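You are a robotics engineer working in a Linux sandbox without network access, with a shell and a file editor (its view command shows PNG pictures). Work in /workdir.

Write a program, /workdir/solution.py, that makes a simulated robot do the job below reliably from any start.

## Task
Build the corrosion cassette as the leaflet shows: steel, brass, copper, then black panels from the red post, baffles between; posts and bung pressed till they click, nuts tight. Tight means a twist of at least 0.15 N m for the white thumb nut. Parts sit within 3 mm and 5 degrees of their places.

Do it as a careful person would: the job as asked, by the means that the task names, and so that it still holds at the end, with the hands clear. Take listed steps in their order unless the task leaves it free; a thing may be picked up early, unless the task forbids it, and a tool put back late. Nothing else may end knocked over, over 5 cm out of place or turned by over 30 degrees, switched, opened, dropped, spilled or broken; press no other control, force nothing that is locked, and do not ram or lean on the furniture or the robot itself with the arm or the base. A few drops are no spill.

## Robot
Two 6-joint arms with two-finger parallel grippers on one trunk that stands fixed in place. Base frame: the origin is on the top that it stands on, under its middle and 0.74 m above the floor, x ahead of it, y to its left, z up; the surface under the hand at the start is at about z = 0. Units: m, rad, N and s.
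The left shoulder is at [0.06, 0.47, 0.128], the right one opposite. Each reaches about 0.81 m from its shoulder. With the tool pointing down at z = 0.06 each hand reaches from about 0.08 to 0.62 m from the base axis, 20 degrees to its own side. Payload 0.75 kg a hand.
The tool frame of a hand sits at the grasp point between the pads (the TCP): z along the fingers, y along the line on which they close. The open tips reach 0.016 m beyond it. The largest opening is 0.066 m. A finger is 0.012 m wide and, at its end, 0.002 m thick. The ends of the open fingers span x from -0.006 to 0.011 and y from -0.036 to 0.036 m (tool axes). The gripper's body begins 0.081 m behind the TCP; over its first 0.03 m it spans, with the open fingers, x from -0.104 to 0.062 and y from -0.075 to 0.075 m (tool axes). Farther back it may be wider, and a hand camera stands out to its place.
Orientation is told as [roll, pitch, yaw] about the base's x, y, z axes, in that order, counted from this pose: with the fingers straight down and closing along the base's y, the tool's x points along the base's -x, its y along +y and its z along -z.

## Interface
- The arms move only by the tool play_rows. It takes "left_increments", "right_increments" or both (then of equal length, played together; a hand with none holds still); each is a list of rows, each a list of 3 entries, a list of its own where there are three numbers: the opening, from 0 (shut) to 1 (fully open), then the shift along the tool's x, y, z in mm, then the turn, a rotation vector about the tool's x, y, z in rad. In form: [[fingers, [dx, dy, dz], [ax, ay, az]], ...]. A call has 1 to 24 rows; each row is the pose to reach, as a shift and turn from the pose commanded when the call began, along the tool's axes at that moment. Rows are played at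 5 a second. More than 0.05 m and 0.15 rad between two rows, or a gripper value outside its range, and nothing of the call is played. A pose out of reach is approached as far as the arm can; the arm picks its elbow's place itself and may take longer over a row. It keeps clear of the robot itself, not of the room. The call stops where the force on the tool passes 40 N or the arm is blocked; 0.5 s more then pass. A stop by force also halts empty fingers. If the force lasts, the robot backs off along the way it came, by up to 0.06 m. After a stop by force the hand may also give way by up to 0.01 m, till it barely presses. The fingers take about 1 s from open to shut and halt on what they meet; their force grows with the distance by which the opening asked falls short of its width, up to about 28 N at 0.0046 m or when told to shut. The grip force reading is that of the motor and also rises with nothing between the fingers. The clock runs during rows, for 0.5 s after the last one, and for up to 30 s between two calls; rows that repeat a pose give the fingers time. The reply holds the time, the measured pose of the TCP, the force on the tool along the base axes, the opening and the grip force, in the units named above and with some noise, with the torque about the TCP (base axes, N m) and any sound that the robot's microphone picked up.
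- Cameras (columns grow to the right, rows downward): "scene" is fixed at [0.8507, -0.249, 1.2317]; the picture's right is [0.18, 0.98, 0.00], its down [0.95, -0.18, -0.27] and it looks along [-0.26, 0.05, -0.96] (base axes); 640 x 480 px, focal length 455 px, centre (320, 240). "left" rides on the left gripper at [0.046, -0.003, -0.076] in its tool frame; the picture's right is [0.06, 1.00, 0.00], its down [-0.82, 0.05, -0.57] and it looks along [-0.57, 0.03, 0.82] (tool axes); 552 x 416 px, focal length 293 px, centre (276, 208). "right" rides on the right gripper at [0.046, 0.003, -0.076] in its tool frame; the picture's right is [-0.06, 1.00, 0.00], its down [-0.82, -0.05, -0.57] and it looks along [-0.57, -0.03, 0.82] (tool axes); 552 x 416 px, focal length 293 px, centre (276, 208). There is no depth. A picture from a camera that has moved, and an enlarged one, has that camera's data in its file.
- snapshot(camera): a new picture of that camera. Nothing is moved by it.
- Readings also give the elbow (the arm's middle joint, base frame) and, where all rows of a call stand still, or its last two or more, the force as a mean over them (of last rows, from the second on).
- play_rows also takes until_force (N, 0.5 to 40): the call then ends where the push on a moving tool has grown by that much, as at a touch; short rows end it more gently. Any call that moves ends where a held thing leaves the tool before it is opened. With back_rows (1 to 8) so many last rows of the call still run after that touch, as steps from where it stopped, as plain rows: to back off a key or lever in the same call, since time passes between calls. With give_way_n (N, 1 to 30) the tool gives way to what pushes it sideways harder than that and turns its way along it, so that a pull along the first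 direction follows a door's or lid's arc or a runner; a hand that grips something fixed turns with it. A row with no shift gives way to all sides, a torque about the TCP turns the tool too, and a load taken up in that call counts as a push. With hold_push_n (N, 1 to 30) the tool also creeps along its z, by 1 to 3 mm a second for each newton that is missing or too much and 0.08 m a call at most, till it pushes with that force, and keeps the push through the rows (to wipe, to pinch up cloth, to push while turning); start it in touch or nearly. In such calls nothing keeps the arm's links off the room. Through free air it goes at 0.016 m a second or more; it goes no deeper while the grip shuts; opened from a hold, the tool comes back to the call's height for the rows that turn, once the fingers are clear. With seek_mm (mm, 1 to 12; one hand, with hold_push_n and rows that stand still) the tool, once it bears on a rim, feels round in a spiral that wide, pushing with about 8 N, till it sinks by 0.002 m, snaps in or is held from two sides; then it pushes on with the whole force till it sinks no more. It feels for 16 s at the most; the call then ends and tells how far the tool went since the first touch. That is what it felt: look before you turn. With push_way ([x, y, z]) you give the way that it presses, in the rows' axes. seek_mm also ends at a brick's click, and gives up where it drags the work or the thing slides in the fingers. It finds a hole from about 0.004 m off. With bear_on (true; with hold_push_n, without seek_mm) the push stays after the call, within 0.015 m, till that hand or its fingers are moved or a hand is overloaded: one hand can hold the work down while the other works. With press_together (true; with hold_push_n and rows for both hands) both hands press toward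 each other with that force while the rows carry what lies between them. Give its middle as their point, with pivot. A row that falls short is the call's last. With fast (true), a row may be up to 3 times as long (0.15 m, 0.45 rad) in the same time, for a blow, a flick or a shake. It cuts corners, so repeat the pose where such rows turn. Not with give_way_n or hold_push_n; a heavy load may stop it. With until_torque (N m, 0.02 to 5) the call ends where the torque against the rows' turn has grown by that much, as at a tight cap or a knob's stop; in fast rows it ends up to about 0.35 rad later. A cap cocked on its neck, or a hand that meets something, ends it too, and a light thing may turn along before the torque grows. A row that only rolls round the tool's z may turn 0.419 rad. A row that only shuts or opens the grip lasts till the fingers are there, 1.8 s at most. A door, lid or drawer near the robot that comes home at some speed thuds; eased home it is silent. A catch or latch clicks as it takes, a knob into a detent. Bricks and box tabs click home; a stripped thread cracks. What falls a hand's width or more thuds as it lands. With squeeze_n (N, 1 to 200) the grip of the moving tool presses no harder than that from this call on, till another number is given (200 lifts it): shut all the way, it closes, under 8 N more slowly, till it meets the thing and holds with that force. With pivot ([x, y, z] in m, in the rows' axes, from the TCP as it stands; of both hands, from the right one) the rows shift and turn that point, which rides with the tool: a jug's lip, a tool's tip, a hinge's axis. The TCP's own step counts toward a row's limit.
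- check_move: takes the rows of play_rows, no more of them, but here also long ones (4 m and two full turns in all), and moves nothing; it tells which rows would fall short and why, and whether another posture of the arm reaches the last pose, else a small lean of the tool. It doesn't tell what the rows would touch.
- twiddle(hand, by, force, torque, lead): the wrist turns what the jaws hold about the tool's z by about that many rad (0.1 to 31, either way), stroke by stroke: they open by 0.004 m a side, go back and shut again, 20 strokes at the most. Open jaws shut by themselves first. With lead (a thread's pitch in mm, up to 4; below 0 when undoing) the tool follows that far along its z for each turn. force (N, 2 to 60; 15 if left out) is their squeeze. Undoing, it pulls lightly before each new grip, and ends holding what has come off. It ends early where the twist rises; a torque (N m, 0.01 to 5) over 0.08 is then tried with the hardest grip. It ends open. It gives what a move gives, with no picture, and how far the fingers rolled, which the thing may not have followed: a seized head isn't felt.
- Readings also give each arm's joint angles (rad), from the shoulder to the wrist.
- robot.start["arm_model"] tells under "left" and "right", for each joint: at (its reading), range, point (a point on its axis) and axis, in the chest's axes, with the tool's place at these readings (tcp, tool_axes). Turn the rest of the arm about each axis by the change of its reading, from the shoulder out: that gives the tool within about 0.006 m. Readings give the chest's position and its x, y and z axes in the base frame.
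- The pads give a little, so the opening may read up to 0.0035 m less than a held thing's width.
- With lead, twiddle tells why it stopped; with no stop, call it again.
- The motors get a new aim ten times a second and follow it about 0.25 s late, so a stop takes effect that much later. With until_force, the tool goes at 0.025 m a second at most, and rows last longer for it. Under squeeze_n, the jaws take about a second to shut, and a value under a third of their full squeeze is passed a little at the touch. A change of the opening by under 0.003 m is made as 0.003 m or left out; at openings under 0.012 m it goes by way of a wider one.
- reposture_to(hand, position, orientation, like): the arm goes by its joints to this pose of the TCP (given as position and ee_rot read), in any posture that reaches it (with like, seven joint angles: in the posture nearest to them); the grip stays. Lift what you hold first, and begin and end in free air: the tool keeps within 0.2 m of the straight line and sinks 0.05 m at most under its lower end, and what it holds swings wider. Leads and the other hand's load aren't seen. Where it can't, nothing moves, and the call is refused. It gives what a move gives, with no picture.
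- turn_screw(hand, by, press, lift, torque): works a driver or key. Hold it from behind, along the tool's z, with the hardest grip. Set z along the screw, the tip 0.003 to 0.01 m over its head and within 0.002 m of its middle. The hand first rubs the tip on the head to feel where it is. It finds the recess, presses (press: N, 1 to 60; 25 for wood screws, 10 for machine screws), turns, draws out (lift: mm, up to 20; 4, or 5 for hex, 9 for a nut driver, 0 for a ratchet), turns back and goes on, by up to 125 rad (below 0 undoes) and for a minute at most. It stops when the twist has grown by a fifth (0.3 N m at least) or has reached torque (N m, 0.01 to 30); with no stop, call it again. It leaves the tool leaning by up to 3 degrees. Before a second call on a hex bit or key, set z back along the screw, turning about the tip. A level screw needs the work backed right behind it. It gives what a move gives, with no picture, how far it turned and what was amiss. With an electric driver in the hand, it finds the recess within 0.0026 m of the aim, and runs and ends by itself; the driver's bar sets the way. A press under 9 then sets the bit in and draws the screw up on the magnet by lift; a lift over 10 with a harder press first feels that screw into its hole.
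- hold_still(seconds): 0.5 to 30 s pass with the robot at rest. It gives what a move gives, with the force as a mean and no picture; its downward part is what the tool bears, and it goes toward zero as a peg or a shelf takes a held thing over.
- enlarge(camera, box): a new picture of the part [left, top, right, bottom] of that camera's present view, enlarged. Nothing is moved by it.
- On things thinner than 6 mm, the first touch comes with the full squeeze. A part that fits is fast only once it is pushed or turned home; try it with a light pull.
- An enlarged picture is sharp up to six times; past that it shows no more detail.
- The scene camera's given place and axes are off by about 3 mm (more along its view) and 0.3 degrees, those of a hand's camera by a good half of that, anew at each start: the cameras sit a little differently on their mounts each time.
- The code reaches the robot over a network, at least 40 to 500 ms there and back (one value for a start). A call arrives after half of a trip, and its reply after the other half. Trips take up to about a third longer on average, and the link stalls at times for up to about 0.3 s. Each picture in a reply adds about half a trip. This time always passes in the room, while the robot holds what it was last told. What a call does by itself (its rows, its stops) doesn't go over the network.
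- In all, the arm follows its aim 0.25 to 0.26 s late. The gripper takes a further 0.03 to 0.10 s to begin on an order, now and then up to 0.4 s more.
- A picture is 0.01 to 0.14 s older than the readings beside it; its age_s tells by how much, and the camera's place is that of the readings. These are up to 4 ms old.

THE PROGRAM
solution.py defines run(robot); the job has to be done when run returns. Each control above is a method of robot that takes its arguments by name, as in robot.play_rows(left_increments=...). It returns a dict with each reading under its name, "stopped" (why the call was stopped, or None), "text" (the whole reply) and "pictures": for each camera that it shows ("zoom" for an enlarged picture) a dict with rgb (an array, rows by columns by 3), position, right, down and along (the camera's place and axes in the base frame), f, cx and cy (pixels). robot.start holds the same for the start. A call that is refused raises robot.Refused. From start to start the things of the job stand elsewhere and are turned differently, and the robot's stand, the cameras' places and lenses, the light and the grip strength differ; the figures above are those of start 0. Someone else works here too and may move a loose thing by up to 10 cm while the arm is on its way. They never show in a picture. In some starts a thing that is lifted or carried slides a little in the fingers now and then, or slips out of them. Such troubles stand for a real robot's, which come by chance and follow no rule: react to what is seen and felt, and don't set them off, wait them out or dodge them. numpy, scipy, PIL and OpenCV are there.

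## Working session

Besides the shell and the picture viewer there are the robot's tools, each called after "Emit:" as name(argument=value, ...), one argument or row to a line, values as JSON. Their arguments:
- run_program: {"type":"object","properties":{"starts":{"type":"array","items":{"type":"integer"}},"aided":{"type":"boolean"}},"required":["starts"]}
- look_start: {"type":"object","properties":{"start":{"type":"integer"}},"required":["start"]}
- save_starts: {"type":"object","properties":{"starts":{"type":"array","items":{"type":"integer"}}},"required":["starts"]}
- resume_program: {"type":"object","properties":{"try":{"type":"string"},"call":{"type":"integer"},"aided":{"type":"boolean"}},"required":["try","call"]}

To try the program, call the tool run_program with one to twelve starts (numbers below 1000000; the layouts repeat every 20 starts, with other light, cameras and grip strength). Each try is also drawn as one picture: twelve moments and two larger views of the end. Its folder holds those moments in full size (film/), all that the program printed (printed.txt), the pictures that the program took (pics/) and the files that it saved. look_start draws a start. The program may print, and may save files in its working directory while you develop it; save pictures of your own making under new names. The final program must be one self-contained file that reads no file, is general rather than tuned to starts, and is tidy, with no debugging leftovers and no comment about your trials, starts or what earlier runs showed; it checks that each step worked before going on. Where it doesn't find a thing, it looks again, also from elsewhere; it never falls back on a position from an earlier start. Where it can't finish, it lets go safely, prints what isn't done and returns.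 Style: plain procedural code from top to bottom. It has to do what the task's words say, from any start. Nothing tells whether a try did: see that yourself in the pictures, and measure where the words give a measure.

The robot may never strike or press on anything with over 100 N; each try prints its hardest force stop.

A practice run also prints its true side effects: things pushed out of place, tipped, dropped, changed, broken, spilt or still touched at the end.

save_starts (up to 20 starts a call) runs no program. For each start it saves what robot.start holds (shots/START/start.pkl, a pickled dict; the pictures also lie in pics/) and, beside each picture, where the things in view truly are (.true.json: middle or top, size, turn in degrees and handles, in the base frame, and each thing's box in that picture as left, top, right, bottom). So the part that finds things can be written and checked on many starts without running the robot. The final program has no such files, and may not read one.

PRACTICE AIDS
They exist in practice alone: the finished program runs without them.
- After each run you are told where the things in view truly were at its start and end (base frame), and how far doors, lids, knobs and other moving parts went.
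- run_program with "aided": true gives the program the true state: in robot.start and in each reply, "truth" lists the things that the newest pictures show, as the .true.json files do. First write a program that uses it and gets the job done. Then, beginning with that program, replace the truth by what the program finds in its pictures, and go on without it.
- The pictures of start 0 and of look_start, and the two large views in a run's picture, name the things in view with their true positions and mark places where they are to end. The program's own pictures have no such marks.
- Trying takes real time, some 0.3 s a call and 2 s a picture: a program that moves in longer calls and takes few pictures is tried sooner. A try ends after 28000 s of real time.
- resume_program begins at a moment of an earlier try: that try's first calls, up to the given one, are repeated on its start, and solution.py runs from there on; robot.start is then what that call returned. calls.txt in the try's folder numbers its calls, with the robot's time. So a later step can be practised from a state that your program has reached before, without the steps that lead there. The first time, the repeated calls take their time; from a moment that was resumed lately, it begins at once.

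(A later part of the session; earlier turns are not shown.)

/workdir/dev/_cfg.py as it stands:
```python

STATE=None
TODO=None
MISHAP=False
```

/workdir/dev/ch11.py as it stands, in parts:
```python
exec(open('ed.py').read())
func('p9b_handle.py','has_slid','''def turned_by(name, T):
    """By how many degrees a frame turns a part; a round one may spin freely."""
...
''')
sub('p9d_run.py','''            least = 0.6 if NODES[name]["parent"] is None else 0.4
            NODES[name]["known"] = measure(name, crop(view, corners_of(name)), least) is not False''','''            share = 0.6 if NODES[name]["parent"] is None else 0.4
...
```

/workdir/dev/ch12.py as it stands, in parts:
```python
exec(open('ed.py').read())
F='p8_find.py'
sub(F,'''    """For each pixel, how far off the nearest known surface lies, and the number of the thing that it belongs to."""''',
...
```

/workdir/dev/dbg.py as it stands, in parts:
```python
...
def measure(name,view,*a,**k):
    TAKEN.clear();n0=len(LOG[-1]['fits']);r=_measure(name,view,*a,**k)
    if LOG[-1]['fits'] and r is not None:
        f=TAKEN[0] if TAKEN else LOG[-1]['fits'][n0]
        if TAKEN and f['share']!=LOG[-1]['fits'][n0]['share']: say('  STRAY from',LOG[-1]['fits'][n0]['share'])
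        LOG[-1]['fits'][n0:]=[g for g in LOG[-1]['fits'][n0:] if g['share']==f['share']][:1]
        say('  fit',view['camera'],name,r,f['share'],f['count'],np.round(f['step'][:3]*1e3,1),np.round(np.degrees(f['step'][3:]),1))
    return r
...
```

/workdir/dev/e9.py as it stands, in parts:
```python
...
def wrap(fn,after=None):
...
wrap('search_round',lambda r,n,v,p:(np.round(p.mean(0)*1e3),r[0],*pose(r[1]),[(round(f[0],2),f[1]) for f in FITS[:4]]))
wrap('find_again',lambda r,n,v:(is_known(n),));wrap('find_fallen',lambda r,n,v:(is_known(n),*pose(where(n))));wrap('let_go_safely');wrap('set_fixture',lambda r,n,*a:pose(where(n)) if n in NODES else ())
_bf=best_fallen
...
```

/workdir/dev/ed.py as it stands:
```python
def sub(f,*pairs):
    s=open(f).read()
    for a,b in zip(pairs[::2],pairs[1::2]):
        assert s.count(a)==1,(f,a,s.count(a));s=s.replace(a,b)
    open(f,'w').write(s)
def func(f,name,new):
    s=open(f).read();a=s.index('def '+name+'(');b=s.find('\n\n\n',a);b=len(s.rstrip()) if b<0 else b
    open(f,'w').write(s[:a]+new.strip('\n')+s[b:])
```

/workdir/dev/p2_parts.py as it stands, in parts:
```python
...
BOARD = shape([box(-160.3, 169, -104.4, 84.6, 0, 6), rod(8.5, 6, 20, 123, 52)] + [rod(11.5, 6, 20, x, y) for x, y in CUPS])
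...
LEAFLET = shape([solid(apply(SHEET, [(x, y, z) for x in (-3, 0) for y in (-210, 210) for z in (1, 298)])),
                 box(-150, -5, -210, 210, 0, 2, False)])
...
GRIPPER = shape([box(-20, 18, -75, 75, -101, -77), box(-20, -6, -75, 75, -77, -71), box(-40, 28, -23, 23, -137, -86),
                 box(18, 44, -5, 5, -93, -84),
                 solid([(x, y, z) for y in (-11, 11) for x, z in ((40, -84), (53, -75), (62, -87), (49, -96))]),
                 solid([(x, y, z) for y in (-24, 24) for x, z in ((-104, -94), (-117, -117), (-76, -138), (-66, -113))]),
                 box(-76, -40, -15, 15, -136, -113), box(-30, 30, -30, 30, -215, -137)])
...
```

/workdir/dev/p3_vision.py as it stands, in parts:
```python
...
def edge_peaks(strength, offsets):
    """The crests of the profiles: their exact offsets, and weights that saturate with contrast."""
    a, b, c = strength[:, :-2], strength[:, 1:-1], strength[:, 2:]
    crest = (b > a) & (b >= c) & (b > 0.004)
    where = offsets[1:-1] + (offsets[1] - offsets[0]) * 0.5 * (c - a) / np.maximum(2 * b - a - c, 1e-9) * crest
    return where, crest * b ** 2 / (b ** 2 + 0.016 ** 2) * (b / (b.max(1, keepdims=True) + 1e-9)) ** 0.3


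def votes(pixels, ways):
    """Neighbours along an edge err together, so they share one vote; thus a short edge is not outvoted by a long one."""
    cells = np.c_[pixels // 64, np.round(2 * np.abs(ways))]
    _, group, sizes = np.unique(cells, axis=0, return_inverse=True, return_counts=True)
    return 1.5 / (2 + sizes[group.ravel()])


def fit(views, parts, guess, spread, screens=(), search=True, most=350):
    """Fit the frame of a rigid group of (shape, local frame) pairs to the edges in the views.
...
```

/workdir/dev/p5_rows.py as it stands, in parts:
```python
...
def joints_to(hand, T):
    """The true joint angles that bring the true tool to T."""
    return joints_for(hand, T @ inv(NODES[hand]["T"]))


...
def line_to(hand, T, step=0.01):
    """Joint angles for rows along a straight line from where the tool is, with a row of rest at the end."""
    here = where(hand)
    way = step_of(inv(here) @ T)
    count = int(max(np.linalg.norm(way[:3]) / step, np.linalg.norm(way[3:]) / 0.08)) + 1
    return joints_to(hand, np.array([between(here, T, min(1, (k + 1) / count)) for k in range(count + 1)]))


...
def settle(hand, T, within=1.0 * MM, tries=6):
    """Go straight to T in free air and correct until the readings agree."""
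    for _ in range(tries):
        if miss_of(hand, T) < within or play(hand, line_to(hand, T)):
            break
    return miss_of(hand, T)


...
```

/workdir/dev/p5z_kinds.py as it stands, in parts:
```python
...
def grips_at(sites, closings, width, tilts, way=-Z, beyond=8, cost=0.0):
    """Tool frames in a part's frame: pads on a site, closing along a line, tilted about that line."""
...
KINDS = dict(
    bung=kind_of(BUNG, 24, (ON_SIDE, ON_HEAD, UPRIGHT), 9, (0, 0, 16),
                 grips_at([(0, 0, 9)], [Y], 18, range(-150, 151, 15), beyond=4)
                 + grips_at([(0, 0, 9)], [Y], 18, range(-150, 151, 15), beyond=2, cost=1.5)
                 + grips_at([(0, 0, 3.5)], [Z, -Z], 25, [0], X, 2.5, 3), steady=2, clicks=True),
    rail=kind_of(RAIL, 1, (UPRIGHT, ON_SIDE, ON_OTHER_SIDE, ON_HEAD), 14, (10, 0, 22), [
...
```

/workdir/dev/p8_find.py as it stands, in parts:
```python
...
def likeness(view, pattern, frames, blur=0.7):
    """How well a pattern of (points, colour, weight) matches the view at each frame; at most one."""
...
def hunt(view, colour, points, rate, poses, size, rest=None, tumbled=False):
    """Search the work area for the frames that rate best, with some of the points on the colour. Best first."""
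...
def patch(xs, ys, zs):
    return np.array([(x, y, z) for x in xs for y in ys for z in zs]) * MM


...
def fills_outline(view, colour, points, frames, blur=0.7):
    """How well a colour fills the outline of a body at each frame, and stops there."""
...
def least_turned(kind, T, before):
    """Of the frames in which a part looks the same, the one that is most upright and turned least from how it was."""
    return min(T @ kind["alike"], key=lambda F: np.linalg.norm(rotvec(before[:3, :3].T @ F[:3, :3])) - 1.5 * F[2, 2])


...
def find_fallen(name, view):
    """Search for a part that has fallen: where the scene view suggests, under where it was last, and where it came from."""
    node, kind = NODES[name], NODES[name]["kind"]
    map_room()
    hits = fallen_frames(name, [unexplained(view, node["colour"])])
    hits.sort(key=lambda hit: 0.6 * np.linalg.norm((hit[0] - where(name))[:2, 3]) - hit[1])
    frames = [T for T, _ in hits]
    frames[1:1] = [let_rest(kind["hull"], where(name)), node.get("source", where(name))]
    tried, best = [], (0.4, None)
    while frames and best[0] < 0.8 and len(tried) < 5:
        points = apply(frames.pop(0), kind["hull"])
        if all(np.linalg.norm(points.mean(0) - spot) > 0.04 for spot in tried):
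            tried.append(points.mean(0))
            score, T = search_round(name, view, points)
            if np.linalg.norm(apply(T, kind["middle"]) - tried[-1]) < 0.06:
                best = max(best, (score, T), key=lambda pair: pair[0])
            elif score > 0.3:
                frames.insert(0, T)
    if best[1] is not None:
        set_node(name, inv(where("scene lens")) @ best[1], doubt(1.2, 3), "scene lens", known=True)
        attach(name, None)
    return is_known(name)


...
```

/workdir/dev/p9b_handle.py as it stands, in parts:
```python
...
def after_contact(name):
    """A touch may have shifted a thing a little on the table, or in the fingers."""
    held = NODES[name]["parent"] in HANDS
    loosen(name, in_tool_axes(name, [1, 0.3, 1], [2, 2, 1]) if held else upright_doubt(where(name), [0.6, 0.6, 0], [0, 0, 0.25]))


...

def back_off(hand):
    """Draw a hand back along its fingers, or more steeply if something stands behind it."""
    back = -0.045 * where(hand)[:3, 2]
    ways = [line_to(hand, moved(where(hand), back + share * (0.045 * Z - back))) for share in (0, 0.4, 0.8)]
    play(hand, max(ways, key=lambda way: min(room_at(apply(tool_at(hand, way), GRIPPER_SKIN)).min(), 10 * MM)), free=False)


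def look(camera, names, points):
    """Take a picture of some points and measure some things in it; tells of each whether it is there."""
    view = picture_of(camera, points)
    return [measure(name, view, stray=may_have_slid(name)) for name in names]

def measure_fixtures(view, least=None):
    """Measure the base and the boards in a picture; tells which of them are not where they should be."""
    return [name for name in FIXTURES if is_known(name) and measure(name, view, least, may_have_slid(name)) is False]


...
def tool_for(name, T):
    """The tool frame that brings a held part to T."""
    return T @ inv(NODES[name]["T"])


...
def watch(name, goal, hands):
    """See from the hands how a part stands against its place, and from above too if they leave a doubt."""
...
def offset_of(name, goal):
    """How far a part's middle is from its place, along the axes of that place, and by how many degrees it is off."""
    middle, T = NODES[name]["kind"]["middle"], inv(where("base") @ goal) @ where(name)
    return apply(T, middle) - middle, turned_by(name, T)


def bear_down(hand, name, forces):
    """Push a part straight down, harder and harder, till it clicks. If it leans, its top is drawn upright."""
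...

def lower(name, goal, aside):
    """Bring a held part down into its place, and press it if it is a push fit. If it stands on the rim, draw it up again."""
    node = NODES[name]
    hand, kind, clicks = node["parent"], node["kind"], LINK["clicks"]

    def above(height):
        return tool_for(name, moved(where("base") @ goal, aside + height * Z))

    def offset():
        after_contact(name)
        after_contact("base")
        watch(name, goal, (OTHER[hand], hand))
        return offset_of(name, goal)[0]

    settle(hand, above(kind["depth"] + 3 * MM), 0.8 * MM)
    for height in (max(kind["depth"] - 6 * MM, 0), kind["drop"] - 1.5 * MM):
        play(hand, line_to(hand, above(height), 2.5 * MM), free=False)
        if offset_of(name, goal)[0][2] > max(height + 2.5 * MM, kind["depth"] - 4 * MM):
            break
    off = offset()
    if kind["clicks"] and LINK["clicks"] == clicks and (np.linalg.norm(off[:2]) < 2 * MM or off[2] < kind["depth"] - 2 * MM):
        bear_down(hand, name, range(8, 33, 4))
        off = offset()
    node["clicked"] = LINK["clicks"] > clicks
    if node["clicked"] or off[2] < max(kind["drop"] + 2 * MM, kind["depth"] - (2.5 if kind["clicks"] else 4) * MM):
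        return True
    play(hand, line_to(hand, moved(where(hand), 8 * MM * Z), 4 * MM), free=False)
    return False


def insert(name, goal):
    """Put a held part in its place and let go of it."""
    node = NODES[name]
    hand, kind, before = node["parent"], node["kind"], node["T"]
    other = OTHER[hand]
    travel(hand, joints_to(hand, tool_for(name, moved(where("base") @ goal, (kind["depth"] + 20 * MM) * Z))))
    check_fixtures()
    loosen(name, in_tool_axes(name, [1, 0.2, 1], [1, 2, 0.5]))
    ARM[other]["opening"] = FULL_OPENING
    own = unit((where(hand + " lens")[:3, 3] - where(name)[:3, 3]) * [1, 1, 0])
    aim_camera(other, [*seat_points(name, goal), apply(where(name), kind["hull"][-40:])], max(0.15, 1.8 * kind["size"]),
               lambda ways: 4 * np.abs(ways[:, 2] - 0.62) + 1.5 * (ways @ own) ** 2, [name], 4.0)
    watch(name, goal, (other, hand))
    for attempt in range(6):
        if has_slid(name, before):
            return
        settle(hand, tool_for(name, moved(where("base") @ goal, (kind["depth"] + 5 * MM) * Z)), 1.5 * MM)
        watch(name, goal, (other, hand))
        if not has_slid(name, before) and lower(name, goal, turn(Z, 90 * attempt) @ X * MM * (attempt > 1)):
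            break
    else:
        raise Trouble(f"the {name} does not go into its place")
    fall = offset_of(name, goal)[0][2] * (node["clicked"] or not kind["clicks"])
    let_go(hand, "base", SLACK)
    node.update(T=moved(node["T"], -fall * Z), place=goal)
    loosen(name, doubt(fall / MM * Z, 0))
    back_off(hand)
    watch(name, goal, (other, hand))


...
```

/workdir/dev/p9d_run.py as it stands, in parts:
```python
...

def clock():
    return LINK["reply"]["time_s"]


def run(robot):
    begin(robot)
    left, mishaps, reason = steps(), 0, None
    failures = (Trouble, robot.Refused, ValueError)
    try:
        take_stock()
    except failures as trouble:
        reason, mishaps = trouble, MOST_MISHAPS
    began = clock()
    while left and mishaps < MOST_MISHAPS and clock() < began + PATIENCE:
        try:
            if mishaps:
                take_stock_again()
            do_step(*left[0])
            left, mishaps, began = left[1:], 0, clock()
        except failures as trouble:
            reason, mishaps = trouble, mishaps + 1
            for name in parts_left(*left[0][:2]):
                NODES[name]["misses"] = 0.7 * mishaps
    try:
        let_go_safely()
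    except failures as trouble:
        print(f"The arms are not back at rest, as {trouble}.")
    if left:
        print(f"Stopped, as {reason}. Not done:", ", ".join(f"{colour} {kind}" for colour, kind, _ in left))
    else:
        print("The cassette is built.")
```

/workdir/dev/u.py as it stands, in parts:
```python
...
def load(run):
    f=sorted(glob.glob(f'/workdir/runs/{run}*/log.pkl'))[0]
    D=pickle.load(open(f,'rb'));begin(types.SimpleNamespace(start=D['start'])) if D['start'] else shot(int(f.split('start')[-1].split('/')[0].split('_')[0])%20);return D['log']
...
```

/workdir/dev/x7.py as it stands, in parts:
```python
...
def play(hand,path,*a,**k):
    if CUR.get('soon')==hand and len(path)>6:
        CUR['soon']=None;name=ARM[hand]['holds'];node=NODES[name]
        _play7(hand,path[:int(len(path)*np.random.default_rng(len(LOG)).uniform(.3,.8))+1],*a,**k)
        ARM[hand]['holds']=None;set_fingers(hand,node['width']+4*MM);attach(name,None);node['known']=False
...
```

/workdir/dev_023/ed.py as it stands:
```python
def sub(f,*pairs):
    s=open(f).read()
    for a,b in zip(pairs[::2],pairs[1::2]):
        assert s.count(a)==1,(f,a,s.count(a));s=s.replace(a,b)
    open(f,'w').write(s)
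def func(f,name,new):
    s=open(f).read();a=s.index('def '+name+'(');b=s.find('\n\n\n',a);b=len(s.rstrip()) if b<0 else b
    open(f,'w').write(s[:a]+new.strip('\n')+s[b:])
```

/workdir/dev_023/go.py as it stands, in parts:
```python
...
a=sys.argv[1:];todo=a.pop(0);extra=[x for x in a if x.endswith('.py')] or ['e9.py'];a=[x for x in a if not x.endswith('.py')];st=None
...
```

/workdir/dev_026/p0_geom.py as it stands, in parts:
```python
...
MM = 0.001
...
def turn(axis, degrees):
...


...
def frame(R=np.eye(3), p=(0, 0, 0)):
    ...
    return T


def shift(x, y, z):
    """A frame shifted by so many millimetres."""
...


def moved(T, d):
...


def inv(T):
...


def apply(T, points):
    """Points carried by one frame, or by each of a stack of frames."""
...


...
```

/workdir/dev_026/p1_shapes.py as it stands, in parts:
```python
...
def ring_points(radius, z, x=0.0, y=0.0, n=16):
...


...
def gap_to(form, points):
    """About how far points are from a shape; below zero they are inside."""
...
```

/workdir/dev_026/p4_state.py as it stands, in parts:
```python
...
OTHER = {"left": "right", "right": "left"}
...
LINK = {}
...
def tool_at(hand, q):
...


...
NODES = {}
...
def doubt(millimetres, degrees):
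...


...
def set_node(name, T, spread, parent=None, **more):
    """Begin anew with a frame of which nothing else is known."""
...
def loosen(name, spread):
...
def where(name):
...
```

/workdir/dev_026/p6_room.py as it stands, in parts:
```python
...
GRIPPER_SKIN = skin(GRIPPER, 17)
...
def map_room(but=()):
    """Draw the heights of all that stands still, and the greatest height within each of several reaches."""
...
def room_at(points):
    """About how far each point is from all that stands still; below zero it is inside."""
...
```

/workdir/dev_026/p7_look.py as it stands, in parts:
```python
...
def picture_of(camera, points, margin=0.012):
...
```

```bash
cd /workdir/dev; for f in ../runs/02[1-8]_*/log.txt; do awk -v f=$f '/STEP/{s=$3} /< lower/{ if(s==17||s==18) {printf "%s:%s(t%s) ", s,$4,$(NF-2); any=1} } END{if(any) print " <- " f}' $f; done; awk '{n=substr($1,2)+0; if(n>=334&&n<=383) print}' ../runs/028_start17/log.txt | grep -v "base\|keeper\|board\|rack" | cut -c1-150 | head -40; python3 - <<'E'
exec(open('rp.py').read())
L=load('028_start17')
for k in range(338,383):
    e=L[k];r=e['last'];W=e['where']
    T=inv(W['base']@shift(-148,0,106))@W['nut 1']
    if e['name']=='play_rows': print(k,len(e['args'].get('left_increments',[])),np.round(T[:3,3]*1e3,1),np.round(T[:3,2],2),r['left_wrist_force'],r['left_width'])
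E
```

```text
17:True(t14) 18:True(t46)  <- ../runs/021_start100/log.txt
17:True(t32) 18:True(t47)  <- ../runs/021_start102/log.txt
17:True(t30) 18:False(t47) 18:True(t47)  <- ../runs/023_start121/log.txt
17:True(t60) 18:False(t18) 18:True(t17)  <- ../runs/023_start125/log.txt
17:False(t62) 17:False(t62) 17:True(t62) 18:False(t47) 18:True(t46)  <- ../runs/023_start131/log.txt
17:False(t61) 17:False(t61) 17:True(t61) 18:True(t16)  <- ../runs/023_start139/log.txt
17:True(t15) 18:True(t46)  <- ../runs/024_start143/log.txt
17:True(t14) 18:False(t33) 18:False(t34) 18:True(t34)  <- ../runs/024_start148/log.txt
17:True(t61)  <- ../runs/028_start0/log.txt
17:False(t61) 17:False(t61) 17:False(t63) 17:False(t63) 17:False(t65) 17:False(t66) 17:False(t67) 17:False(t67) 17:False(t67) 17:False(t69) 17:True(t70)  <- ../runs/028_start17/log.txt
[334]   fit left nut 1 True 0.79 179 [1.0, -1.0, -0.1] [-0.3, 0.4, 0.5]
[334] < take None tilt 30 bend 1.05 [15.5, -0.6, 15.8]
[334] > insert nut 1 
[339]   fit right nut 1 True 0.87 275 [-1.6, 0.2, 1.5] [-1.5, 0.1, 0.2]
[340]   fit left nut 1 True 0.88 141 [-0.2, -0.5, -0.4] [0.5, -0.1, -0.2]
[344]   fit right nut 1 True 0.91 262 [0.2, 0.0, 0.1] [-0.4, 0.1, 0.1]
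[345]   fit left nut 1 True 0.84 151 [0.2, -0.4, -0.3] [0.5, -0.1, -0.1]
[345] > lower nut 1  
[350]   fit right nut 1 True 0.92 260 [-0.2, 0.1, 0.3] [-0.2, 0.4, 0.3]
[351]   fit left nut 1 True 0.87 151 [0.1, -0.2, -0.6] [0.7, -0.4, -0.4]
[352] < lower False [-1.0, 0.7, 11.3] 0.4 tilt 61 bend 0.76
[353]   fit right nut 1 True 0.9 273 [-0.3, -0.1, 0.5] [-0.2, -0.1, 0.0]
[354]   fit left nut 1 True 0.9 141 [0.1, -0.2, 0.9] [0.1, 0.0, -0.0]
[354] > lower nut 1  
[363]   fit right nut 1 True 0.95 268 [-0.4, -0.4, 0.2] [-1.9, 0.1, 0.3]
[364]   fit left nut 1 True 0.76 142 [0.1, -0.4, -0.9] [0.1, -0.2, -0.2]
[365] < lower False [0.3, 0.5, 6.8] 1.9 tilt 61 bend 0.77
[367]   fit right nut 1 True 0.94 271 [0.1, 0.1, -0.0] [0.4, 0.2, 0.1]
[368]   STRAY from 0.62
[368]   fit left nut 1 True 0.79 149 [0.4, 0.0, 0.2] [0.5, -0.1, -0.0]
[369]   fit scene nut 1 True 0.87 93 [-0.1, -0.0, 0.3] [0.4, -0.3, -0.1]
[369] > lower nut 1  
[372]   fit right nut 1 True 0.92 263 [0.3, 0.6, 0.6] [-0.7, 0.3, 0.5]
[373]   fit left nut 1 True 0.84 140 [0.2, -0.6, -0.6] [0.5, -0.7, -0.6]
[374] < lower False [0.3, 2.1, 14.3] 0.3 tilt 63 bend 0.78
[376]   fit right nut 1 True 0.91 266 [0.1, 0.3, 0.1] [-0.3, 0.0, 0.1]
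[377]   fit left nut 1 True 0.78 138 [0.2, 0.0, 0.5] [0.4, -0.1, -0.1]
[377] > lower nut 1  
[380]   fit right nut 1 True 0.94 265 [0.0, -0.3, 0.5] [-1.7, -0.6, -0.2]
[381]   fit left nut 1 True 0.82 141 [-0.0, -0.4, -0.7] [0.4, -0.3, -0.4]
[382] < lower False [-1.0, 0.4, 14.0] 1.4 tilt 63 bend 0.79
340 3 [ 0.8 -1.6  9.1] [-0. -0.  1.] [14.3, -16.3, -4.0] 0.0267
341 2 [ 0.2 -0.7 13. ] [ 0. -0.  1.] [16.2, -17.8, -4.5] 0.0267
342 2 [ 0.   0.6 12.5] [-0.  0.  1.] [-2.1, 2.5, 2.3] 0.0267
345 2 [-0.3 -0.4 12.2] [0. 0. 1.] [-12.9, 13.0, 1.4] 0.0267
346 2 [-0.3  1.2  9.1] [ 0. -0.  1.] [4.1, -3.9, 2.8] 0.0267
347 2 [ 0.7 -0.3  9.6] [-0. -0.  1.] [-12.0, 13.1, 0.0] 0.0267
348 5 [-0.7 -0.4  5.5] [ 0. -0.  1.] [-1.0, 4.2, 6.4] 0.0267
351 4 [-0.7 -1.  11.3] [ 0.01 -0.    1.  ] [3.4, -3.9, -7.3] 0.0267
354 2 [ 0.2 -1.1 11.3] [0. 0. 1.] [12.2, -13.0, -5.3] 0.0267
355 2 [-0.8 -0.  11.3] [0. 0. 1.] [5.4, -4.1, -1.2] 0.0267
356 2 [-0.8  0.3 11.2] [0. 0. 1.] [0.6, -2.2, 0.3] 0.0267
357 2 [-0.  -0.3 10.4] [ 0. -0.  1.] [6.7, -6.1, 0.3] 0.0267
358 2 [ 0.8 -0.1  7.7] [-0. -0.  1.] [11.4, -11.8, -1.3] 0.0267
359 2 [ 0.4 -0.6 10.4] [-0.  0.  1.] [-7.7, 7.1, -2.0] 0.0267
360 5 [-0.2  0.1  3. ] [0.   0.01 1.  ] [0.9, 0.9, 5.1] 0.0267
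361 3 [-0.8 -0.2  3. ] [0.01 0.01 1.  ] [-0.3, 3.9, 6.9] 0.0267
364 3 [-0.2  0.3  6.8] [-0.03  0.01  1.  ] [0.3, 0.2, -7.8] 0.0267
365 2 [ 0.6 -0.5 10.2] [-0.01 -0.    1.  ] [16.1, -17.9, -4.7] 0.0267
369 2 [0.6 0.8 9.2] [-0.  0.  1.] [10.9, -12.1, -6.4] 0.0267
370 5 [-0.7 -0.6  7.3] [0.01 0.   1.  ] [2.3, -0.1, 7.4] 0.0267
373 4 [-2.1  0.4 14.3] [ 0. -0.  1.] [1.2, -1.6, -7.1] 0.0267
374 2 [-0.9  0.3 12.4] [ 0.01 -0.    1.  ] [13.4, -14.2, -5.2] 0.0267
377 2 [-1.4  0.3  9.4] [0. 0. 1.] [-5.2, 5.6, 2.8] 0.0267
378 5 [-1.5 -0.4  7.9] [ 0.02 -0.    1.  ] [-4.5, 5.6, 5.9] 0.0266
381 4 [-0.3 -0.8 14. ] [-0.02 -0.02  1.  ] [2.7, -3.1, -8.4] 0.0266
382 2 [-0.4  0.2 10.4] [ 0. -0.  1.] [15.7, -17.1, -5.5] 0.0266
```

```bash
cd /workdir/dev; python3 - <<'E'
import glob,re,collections
D=collections.defaultdict(list)
for f in sorted(glob.glob('/workdir/runs/02[3-8]_*/log.txt')):
    if '027_start6' in f: continue
    kind=None;n=0
    for l in open(f):
        m=re.search(r'STEP \d+ \w+ (\w+)',l)
        if m: kind=m.group(1)
        if '< lower False' in l: n+=1
        if '< lower True' in l: D[kind].append(n);n=0
for k,v in D.items(): print(k,sorted(collections.Counter(v).items()))
E
for f in ../runs/02[1-8]_*/log.txt; do awk -v f=$f '/STEP/{s=$3} /< lower|< insert/{ if(s==17||s==18) {printf "%s%s%s%s ", $4,$5,$6,$7; any=1} } END{if(any) print ""}' $f; done | cut -c1-260
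```

```text
bung [(0, 11)]
rail [(0, 19), (1, 3), (2, 6)]
panel [(0, 96), (1, 1), (2, 5)]
post [(0, 21)]
keeper [(0, 19)]
nut [(0, 7), (1, 3), (2, 3), (10, 1)]
tag [(0, 7), (1, 1), (2, 1), (37, 1)]
True[-0.7,0.3,1.4] None[-1.4,-0.5,2.4] True[-0.8,-0.2,1.4] None[-0.5,-0.3,1.4] 
True[-0.4,0.7,1.1] None[-0.0,-0.1,1.7] True[0.5,0.6,1.2] None[0.4,0.2,1.4] 
True[-0.1,-0.4,1.7] None[-0.2,-1.0,2.3] False[-0.1,-0.2,14.3] True[0.2,0.4,1.9] None[0.4,0.6,1.8] 
True[-0.4,0.2,1.4] None[-0.2,0.7,1.4] False[-2.4,-1.6,16.1] True[-0.7,0.5,2.3] None[-0.3,1.2,2.6] 
False[-1.5,0.9,15.2] False[-0.5,0.4,16.0] True[0.0,-0.1,1.7] None[-0.1,-0.1,1.9] False[0.7,1.7,12.3] True[-0.6,-0.3,1.5] None[-0.6,0.1,1.5] 
False[-0.6,-1.6,13.3] False[-1.2,-1.2,13.0] True[-0.3,0.6,0.9] None[-0.8,0.5,1.2] True[0.6,-0.1,1.6] None[0.7,0.1,1.8] 
True[-0.4,-0.1,1.7] None[-0.4,-0.1,2.2] True[0.1,0.0,1.5] None[-0.1,0.0,1.5] 
True[0.4,0.6,2.3] None[0.0,0.5,2.4] False[0.0,0.5,14.5] False[-0.3,-0.4,14.2] True[0.5,-0.6,1.9] None[0.9,-0.7,1.9] 
True[-0.4,-0.1,1.6] None[-0.4,-0.4,1.8] 
False[-1.0,0.7,11.3] False[0.3,0.5,6.8] False[0.3,2.1,14.3] False[-1.0,0.4,14.0] False[-0.8,0.6,16.0] False[1.6,-0.4,2.7] False[-1.2,0.3,10.0] False[1.2,-1.6,12.1] False[0.4,-0.0,12.9] False[0.9,0.9,14.2] True[0.1,-0.0,1.8] None[-0.3,-0.4,1.8] 
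```

```bash
cd /workdir/dev; python3 - <<'E'
exec(open('ed.py').read())
func('p9b_handle.py','back_off','''def back_off(hand):
    """Draw a hand back along its fingers, or more steeply if something stands behind it, till they can open and shut freely."""
    span = patch([3], range(-33, 34, 3), [14])
    for _ in range(3):
        back = -0.045 * where(hand)[:3, 2]
        ways = [line_to(hand, moved(where(hand), back + share * (0.045 * Z - back))) for share in (0, 0.4, 0.8)]
        rooms = [min(room_at(apply(tool_at(hand, way), GRIPPER_SKIN)).min(), 10 * MM) for way in ways]
        play(hand, ways[np.argmax(rooms)], free=False)
        if room_at(apply(where(hand), span)).min() > 0:
            break
''')
func('p9b_handle.py','lower','''def lower(name, goal, aside):
    """Bring a held part down into its place, and press it if it is a push fit.

    If it stands on the rim, it is slid round a little; if it still does, it is drawn up again."""
    node = NODES[name]
    hand, kind, clicks = node["parent"], node["kind"], LINK["clicks"]
    entered = max(kind["drop"] + 2 * MM, kind["depth"] - (2.5 if kind["depth"] < 13.5 * MM else 4) * MM)

    def above(height, beside=aside):
        return tool_for(name, moved(where("base") @ goal, beside + height * Z))

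    def offset():
        after_contact(name)
        after_contact("base")
        watch(name, goal, (OTHER[hand], hand))
        return offset_of(name, goal)[0]

    settle(hand, above(kind["depth"] + 3 * MM), 0.8 * MM)
    for height in (max(kind["depth"] - 6 * MM, 0), kind["drop"] - 1.5 * MM):
        play(hand, line_to(hand, above(height), 2.5 * MM), free=False)
        if offset_of(name, goal)[0][2] > max(height + 2.5 * MM, kind["depth"] - 4 * MM):
            break
    off = offset()
    if kind["clicks"]:
        if LINK["clicks"] == clicks and (np.linalg.norm(off[:2]) < 2 * MM or off[2] < kind["depth"] - 2 * MM):
            bear_down(hand, name, range(8, 33, 4))
            off = offset()
    elif off[2] > entered and np.linalg.norm(off[:2]) < 3 * MM:
        circuit = np.r_[np.zeros((2, 3)), ring_points(1.2 * MM, 0, n=10), np.zeros((2, 3))]
        play(hand, joints_to(hand, np.array([above(off[2] - 4 * MM, beside) for beside in circuit])), free=False)
        if offset_of(name, goal)[0][2] < off[2] - 2 * MM:
            play(hand, line_to(hand, above(kind["drop"] - 1.5 * MM, 0), 2.5 * MM), free=False)
            off = offset()
    node["clicked"] = LINK["clicks"] > clicks
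    if node["clicked"] or off[2] < entered:
        return True
    play(hand, line_to(hand, moved(where(hand), 8 * MM * Z), 4 * MM), free=False)
    return False
''')
sub('p9b_handle.py','''    loosen(name, doubt(fall / MM * Z, 0))
    back_off(hand)''','''    loosen(name, doubt(fall / MM * Z, 0))
    map_room()
    back_off(hand)''')
sub('p8_find.py','best[0] < 0.8 and','best[0] < 0.7 and')
sub('p9d_run.py','''def clock():''','''def parts_amiss():
    """The parts that were put in their places, but that a last look from above does not find there."""
    view = picture_of("scene", apply(where("base"), patch((-170, 170), (-64, 64), (0, 120))))
    measure_fixtures(view)
    return [f"{node['colour']} {kind}" for name, node in NODES.items() for kind in KINDS
            if node.get("done") and node["kind"] is KINDS[kind] and measure(name, view, 0.35) is False]


def clock():''')
sub('p9d_run.py','''    else:
        print("The cassette is built.")''','''    else:
        amiss = parts_amiss()
        print("Not seen in place at the end: " + ", ".join(amiss) if amiss else "The cassette is built.")''')
E
grep -n "is_seated" -A14 p9b_handle.py | sed -n 1,18p; awk 'length>135' p*.py | wc -l; awk 'length>130' p[0-9]*.py | wc -l;  awk 'length>120' p[0-9]*.py | wc -l
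```

```text
367:def is_seated(name):
368-    """Whether a part that was put in its place sits there as it should; if it only stands high or leans, it is pushed home."""
369-    node, kind = NODES[name], NODES[name]["kind"]
370-    for last in (False, False, False, True):
371-        off, turned = offset_of(name, node["place"])
372-        low = off[2] < (3 if kind is KINDS["nut"] else 1.8) * MM
373-        if kind["clicks"] and node["clicked"]:
374-            if last or low and angle(where(name)[:3, 2], Z) < 3.5:
375-                return True
376-        elif np.linalg.norm(off[:2]) > 4 * MM or turned > 8 + 8 * kind["clicks"] or off[2] > kind["depth"] - 2.5 * MM:
377-            return False
378-        elif low and (last or not kind["clicks"]):
379-            return True
380-        if not last:
381-            push_home(name, (4, 8) if not kind["clicks"] else range(12, 25 if node["clicked"] else 37, 4))
--
390:            if is_seated(names[0]):
391-                return names[0]
3
14
66
```

```bash
cd /workdir/dev; python3 - <<'E'
exec(open('ed.py').read())
sub('p9b_handle.py','''(2.5 if kind["depth"] < 13.5 * MM else 4) * MM)''','''(2.5 if kind["clicks"] or kind is KINDS["nut"] else 4) * MM)''')
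E
awk 'length>130{print FILENAME": "FNR": "$0}' p[0-9]*.py
```

```text
p3_vision.py: 156:             rows.append(edge_peaks(strength, offsets) + (rates, np.full(len(points), offsets[1] - offsets[0]), votes(pixels, ways)))
p5z_kinds.py: 31:     alike = np.array([turn(Z, a) @ turn(Y, b) for a in range(0, 360, 5 if symmetry > 2 else 180 if flips else 360) for b in flips or [0]])
p5z_kinds.py: 60:         grips_at([(0, 0, z)], [turn(Z, a) @ Y for a in (0, 30, 60)], 18, range(-120, 121, 15), beyond=7, cost=cost)], clicks=True),
p5z_kinds.py: 64:         + [g for way in (Y, -Y) for g in grips_at(np.subtract(sites, [0, 0, 1.5]), [Z], 12, (-30, 0, 30), way, 6, cost + 2)]], drop=4, flips=(0, 180)),
p5z_kinds.py: 69:                 + grips_at([(x, 0, 38) for x in (-16.5, -5.5, 5.5, 16.5)], [Y, -Y], 3, np.linspace(-86, 86, 24), beyond=3.5, cost=1)
p6_room.py: 11: GRIPPER_WAKE = np.concatenate([points[gap_to(GRIPPER, points) > 6 * MM] for back in (20, 45) for points in [GRIPPER_SKIN - back * MM * Z]])
p7_look.py: 82:             if farther["count"] > 0.5 * found["count"] and farther["share"] > max(least, found["share"]) + 0.06 + 4 / found["count"]:
p8_find.py: 126:     hits, fits = hunt(view, pattern[0][1], pattern[0][0], lambda T, blur: likeness(view, pattern, T, blur), np.eye(4)[None], size), []
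p8_find.py: 146:             (patch(range(-75, -10, 15), (135, 155, 175), [6]), "teal", 1), (patch((-63, -21, 21, 63), (-85, -65), [55]), "teal", -1)]
p8_find.py: 153:     wanted = (("base", BASE, base, 0.15), ("rack", RACK, rack, 0.15), ("board", BOARD, board, 0.1), ("leaflet", LEAFLET, leaflet, 0.2))
p8_find.py: 215:             fits.append((fills_outline(wiped, colour, kind["hull"], guess[None])[0], count * (share - 0.55), count, guess, spread))
p8_find.py: 338:         T, _, share, count = fit(views, [(kind["form"], np.eye(4))], least_turned(kind, T, where(name)), spread, screens, most=900)
p9b_handle.py: 128:     if all(settle(hand, where(name) @ grip @ shift(0, 0, -back), within * MM, 4) < 5.5 * MM for back, within in ((28, 2), (0, 1))):
p9d_run.py: 29:     set_node(name, frame(NODES[name]["place"][:3, :3], goal[:3, 3]), doubt(0.3, 0.5), "base", fast=kind in ("rail", "post"), done=True)
```

```bash
cd /workdir/dev; python3 - <<'E'
import numpy as np,pickle
exec(open('u.py').read())
pickle.dump({k:{a:v[a] for a in('grips','widths','costs','alike')} for k,v in KINDS.items()},open('/tmp/kinds.pkl','wb'))
E
python3 - <<'E'
exec(open('ed.py').read())
sub('p3_vision.py','''            rows.append(edge_peaks(strength, offsets) + (rates, np.full(len(points), offsets[1] - offsets[0]), votes(pixels, ways)))
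''','''            pitch = np.full(len(points), offsets[1] - offsets[0])
            rows.append(edge_peaks(strength, offsets) + (rates, pitch, votes(pixels, ways)))
''')
sub('p5z_kinds.py','''    alike = np.array([turn(Z, a) @ turn(Y, b) for a in range(0, 360, 5 if symmetry > 2 else 180 if flips else 360) for b in flips or [0]])
''','''    spins = range(0, 360, 5) if symmetry > 2 else (0, 180) if flips else [0]
    alike = np.array([turn(Z, spin) @ turn(Y, flip) for spin in spins for flip in flips or [0]])
''','''        grips_at([(0, 0, z)], [turn(Z, a) @ Y for a in (0, 30, 60)], 18, range(-120, 121, 15), beyond=7, cost=cost)], clicks=True),
''','''        grips_at([(0, 0, z)], [turn(Z, a) @ Y for a in (0, 30, 60)], 18, range(-120, 121, 15), beyond=7, cost=cost)],
        clicks=True),
''','''way, 6, cost + 2)]], drop=4, flips=(0, 180)),
''','''way, 6, cost + 2)]],
        drop=4, flips=(0, 180)),
''','''[Y, -Y], 3, np.linspace(-86, 86, 24), beyond=3.5, cost=1)''','''[Y, -Y], 3, np.linspace(-86, 86, 24),
                           beyond=3.5, cost=1)''')
sub('p6_room.py','''GRIPPER_WAKE = np.concatenate([points[gap_to(GRIPPER, points) > 6 * MM] for back in (20, 45) for points in [GRIPPER_SKIN - back * MM * Z]])
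''','''GRIPPER_WAKE = np.concatenate([GRIPPER_SKIN - back * MM * Z for back in (20, 45)])
GRIPPER_WAKE = GRIPPER_WAKE[gap_to(GRIPPER, GRIPPER_WAKE) > 6 * MM]
''')
sub('p7_look.py','''            if farther["count"] > 0.5 * found["count"] and farther["share"] > max(least, found["share"]) + 0.06 + 4 / found["count"]:
''','''            better = farther["share"] > max(least, found["share"]) + 0.06 + 4 / found["count"]
            if better and farther["count"] > 0.5 * found["count"]:
''')
sub('p8_find.py','''    hits, fits = hunt(view, pattern[0][1], pattern[0][0], lambda T, blur: likeness(view, pattern, T, blur), np.eye(4)[None], size), []
    middle = form["bounds"][0].mean(0) * [1, 1, 0]
''','''    hits = hunt(view, pattern[0][1], pattern[0][0], lambda T, blur: likeness(view, pattern, T, blur), np.eye(4)[None], size)
    middle, fits = form["bounds"][0].mean(0) * [1, 1, 0], []
''','''"teal", 1), (patch((-63, -21, 21, 63), (-85, -65), [55]), "teal", -1)]''','''"teal", 1),
            (patch((-63, -21, 21, 63), (-85, -65), [55]), "teal", -1)]''','''("board", BOARD, board, 0.1), ("leaflet", LEAFLET, leaflet, 0.2))''','''("board", BOARD, board, 0.1),
              ("leaflet", LEAFLET, leaflet, 0.2))''','''            fits.append((fills_outline(wiped, colour, kind["hull"], guess[None])[0], count * (share - 0.55), count, guess, spread))
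''','''            filled = fills_outline(wiped, colour, kind["hull"], guess[None])[0]
            fits.append((filled, count * (share - 0.55), count, guess, spread))
''','''        T, _, share, count = fit(views, [(kind["form"], np.eye(4))], least_turned(kind, T, where(name)), spread, screens, most=900)
''','''        T = least_turned(kind, T, where(name))
        T, _, share, count = fit(views, [(kind["form"], np.eye(4))], T, spread, screens, most=900)
''')
sub('p9b_handle.py','''    if all(settle(hand, where(name) @ grip @ shift(0, 0, -back), within * MM, 4) < 5.5 * MM for back, within in ((28, 2), (0, 1))):
''','''    stages = ((shift(0, 0, -28), 2 * MM), (np.eye(4), 1 * MM))
    if all(settle(hand, where(name) @ grip @ back, within, 4) < 5.5 * MM for back, within in stages):
''')
sub('p9d_run.py','''    set_node(name, frame(NODES[name]["place"][:3, :3], goal[:3, 3]), doubt(0.3, 0.5), "base", fast=kind in ("rail", "post"), done=True)
''','''    seat = frame(NODES[name]["place"][:3, :3], goal[:3, 3])
    set_node(name, seat, doubt(0.3, 0.5), "base", fast=kind in ("rail", "post"), done=True)
''')
sub('e9.py',"wrap('let_go_safely')","wrap('let_go_safely');wrap('parts_amiss',lambda r:(r,))")
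E
python3 - <<'E'
exec(open('u.py').read())
K=pickle.load(open('/tmp/kinds.pkl','rb'));print(all(np.allclose(K[k][a],KINDS[k][a]) for k in K for a in K[k]))
E
cat > lint.py <<'E'
# unused globals / undefined names in the p-files
import ast,glob,builtins,collections
src=''.join(open(f).read() for f in sorted(glob.glob('/workdir/dev/p[0-9]*.py')));t=ast.parse(src)
loads=collections.Counter(n.id for n in ast.walk(t) if isinstance(n,ast.Name) and isinstance(n.ctx,ast.Load))
top=set()
for n in t.body:
    if isinstance(n,(ast.FunctionDef,ast.ClassDef)): top.add(n.name)
    elif isinstance(n,ast.Assign): top|={x.id for tg in n.targets for x in ast.walk(tg) if isinstance(x,ast.Name)}
    elif isinstance(n,(ast.Import,ast.ImportFrom)): top|={a.asname or a.name for a in n.names}
print('unused',[n for n in top if not loads[n]])
for f in t.body:
    if isinstance(f,ast.FunctionDef):
        st={n.id for n in ast.walk(f) if isinstance(n,ast.Name) and isinstance(n.ctx,ast.Store)}|{a.arg for a in ast.walk(f) if isinstance(a,ast.arg)}|{n.name for n in ast.walk(f) if isinstance(n,(ast.FunctionDef,ast.ExceptHandler)) and n is not f}
        ld={n.id for n in ast.walk(f) if isinstance(n,ast.Name) and isinstance(n.ctx,ast.Load)}
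        u=[x for x in st-ld if x and x!='_'];d=[x for x in ld-st-top if not hasattr(builtins,x)]
        if u or d: print(f.name,'unused',u,'undefined',d)
print(len(src.split('\n')),'lines')
E
python3 lint.py; python3 go.py None 2>/dev/null; rm -rf ../dev_029; mkdir ../dev_029; cp p[0-9]*.py ../dev_029
```

```text
True
unused ['distance_transform_edt', 'run', 'assume']
2470 lines
```

```bash
cd /workdir/dev; ls; cat mk.sh; cat go.py; wc -l p*.py; ls /workdir /workdir/runs | tail -60
```

```text
_cfg.py
_plans.py
cal.pkl
ch1.py
ch10.py
ch11.py
ch12.py
ch2.py
ch3.py
ch4.py
ch5.py
ch6.py
ch7.py
ch8.py
ch9.py
dbg.py
e1.py
e2.py
e3.py
e4.py
e5.py
e6.py
e7.py
e8.py
e9.py
ed.py
fallen_140.pkl
fallen_146.pkl
fallen_152.pkl
fallen_157.pkl
fallen_rel.pkl
fin.py
go.py
lay.py
lg.sh
lib0.py
lint.py
mk.sh
o1.txt
o2.txt
old_p3.txt
old_p9b.txt
p0_geom.py
p1_shapes.py
p2_parts.py
p3_vision.py
p4_state.py
p5_rows.py
p5z_kinds.py
p6_room.py
p6t_travel.py
p7_look.py
p8_find.py
p9a_plan.py
p9b_handle.py
p9c_nuts.py
p9d_run.py
plans.py
q1.py
rp.py
s1.txt
s1_old.txt
s2.txt
s2_old.txt
s3.txt
s4.txt
s5.txt
sim.py
t1.py
t10.py
t11.py
t12.py
t13.py
t14.py
t15.py
t16.py
t17.py
t18.py
t19.py
t2.py
t20.py
t21.py
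t22.py
t23.py
t3.py
t30.py
t31.py
t32.py
t33.py
t34.py
t35.py
t36.py
t37.py
t38.py
t39.py
t4.py
t40.py
t41.py
t42.py
t43.py
t44.py
t45.py
t46.py
t47.py
t5.py
t6.py
t7.py
t8.py
t9.py
u.py
util.py
v.py
x1.py
x2.py
x3.py
x4.py
x5.py
x6.py
x7.py
#!/bin/bash
# usage: mk.sh extra files...  -> ../solution.py
cd /workdir/dev; cat $(ls p[0-9]*.py) "$@" > ../solution.py; python3 -m pyflakes ../solution.py 2>/dev/null | head; python3 -c "import ast;ast.parse(open('../solution.py').read())"
# usage: go.py 'TODO expr' [run state] [extra files]  -> builds ../solution.py ; prints the call to resume from
import sys,glob,pickle,base64,zlib,os
a=sys.argv[1:];todo=a.pop(0);extra=[x for x in a if x.endswith('.py')] or ['e9.py'];a=[x for x in a if not x.endswith('.py')];st=None
if a:
    f=sorted(glob.glob(f'/workdir/runs/{a[0]}*/{a[1]}*.pkl'))[0];b=open(f,'rb').read();st=base64.b64encode(zlib.compress(b)).decode()
    print('resume try',f.split('/')[3],'call',pickle.loads(b)['n'])
open('/workdir/dev/_cfg.py','w').write(f'\nSTATE={st!r}\nTODO={todo}\nMISHAP={bool(a) and a[1][0]=="m"}\n')
os.system('/workdir/dev/mk.sh _cfg.py dbg.py '+' '.join(extra))
    88 p0_geom.py
    91 p1_shapes.py
    64 p2_parts.py
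   187 p3_vision.py
   206 p4_state.py
   157 p5_rows.py
    76 p5z_kinds.py
   107 p6_room.py
    65 p6t_travel.py
   141 p7_look.py
   518 p8_find.py
   145 p9a_plan.py
   415 p9b_handle.py
    88 p9c_nuts.py
   121 p9d_run.py
     6 plans.py
  2475 total
004_start9
005_start9
006_start12
006_start9
007_start9
008_start9
009_start9
010_start0
010_start1
010_start2
010_start3
010_start4
010_start5
010_start6
010_start7
010_start8
010_start9
011_start0
011_start3
012_start3
013_start9
014_start9
015_start9
016_start9
017_start9
018_start9
019_start9
020_start9
021_start100
021_start102
021_start105
021_start109
022_start100
022_start102
022_start105
022_start109
023_start121
023_start125
023_start131
023_start139
024_start140
024_start143
024_start148
024_start159
025_start140
025_start146
025_start152
025_start157
026_start11
026_start3
026_start6
026_start8
027_start13
027_start17
027_start2
027_start6
028_start0
028_start13
028_start17
028_start6
```

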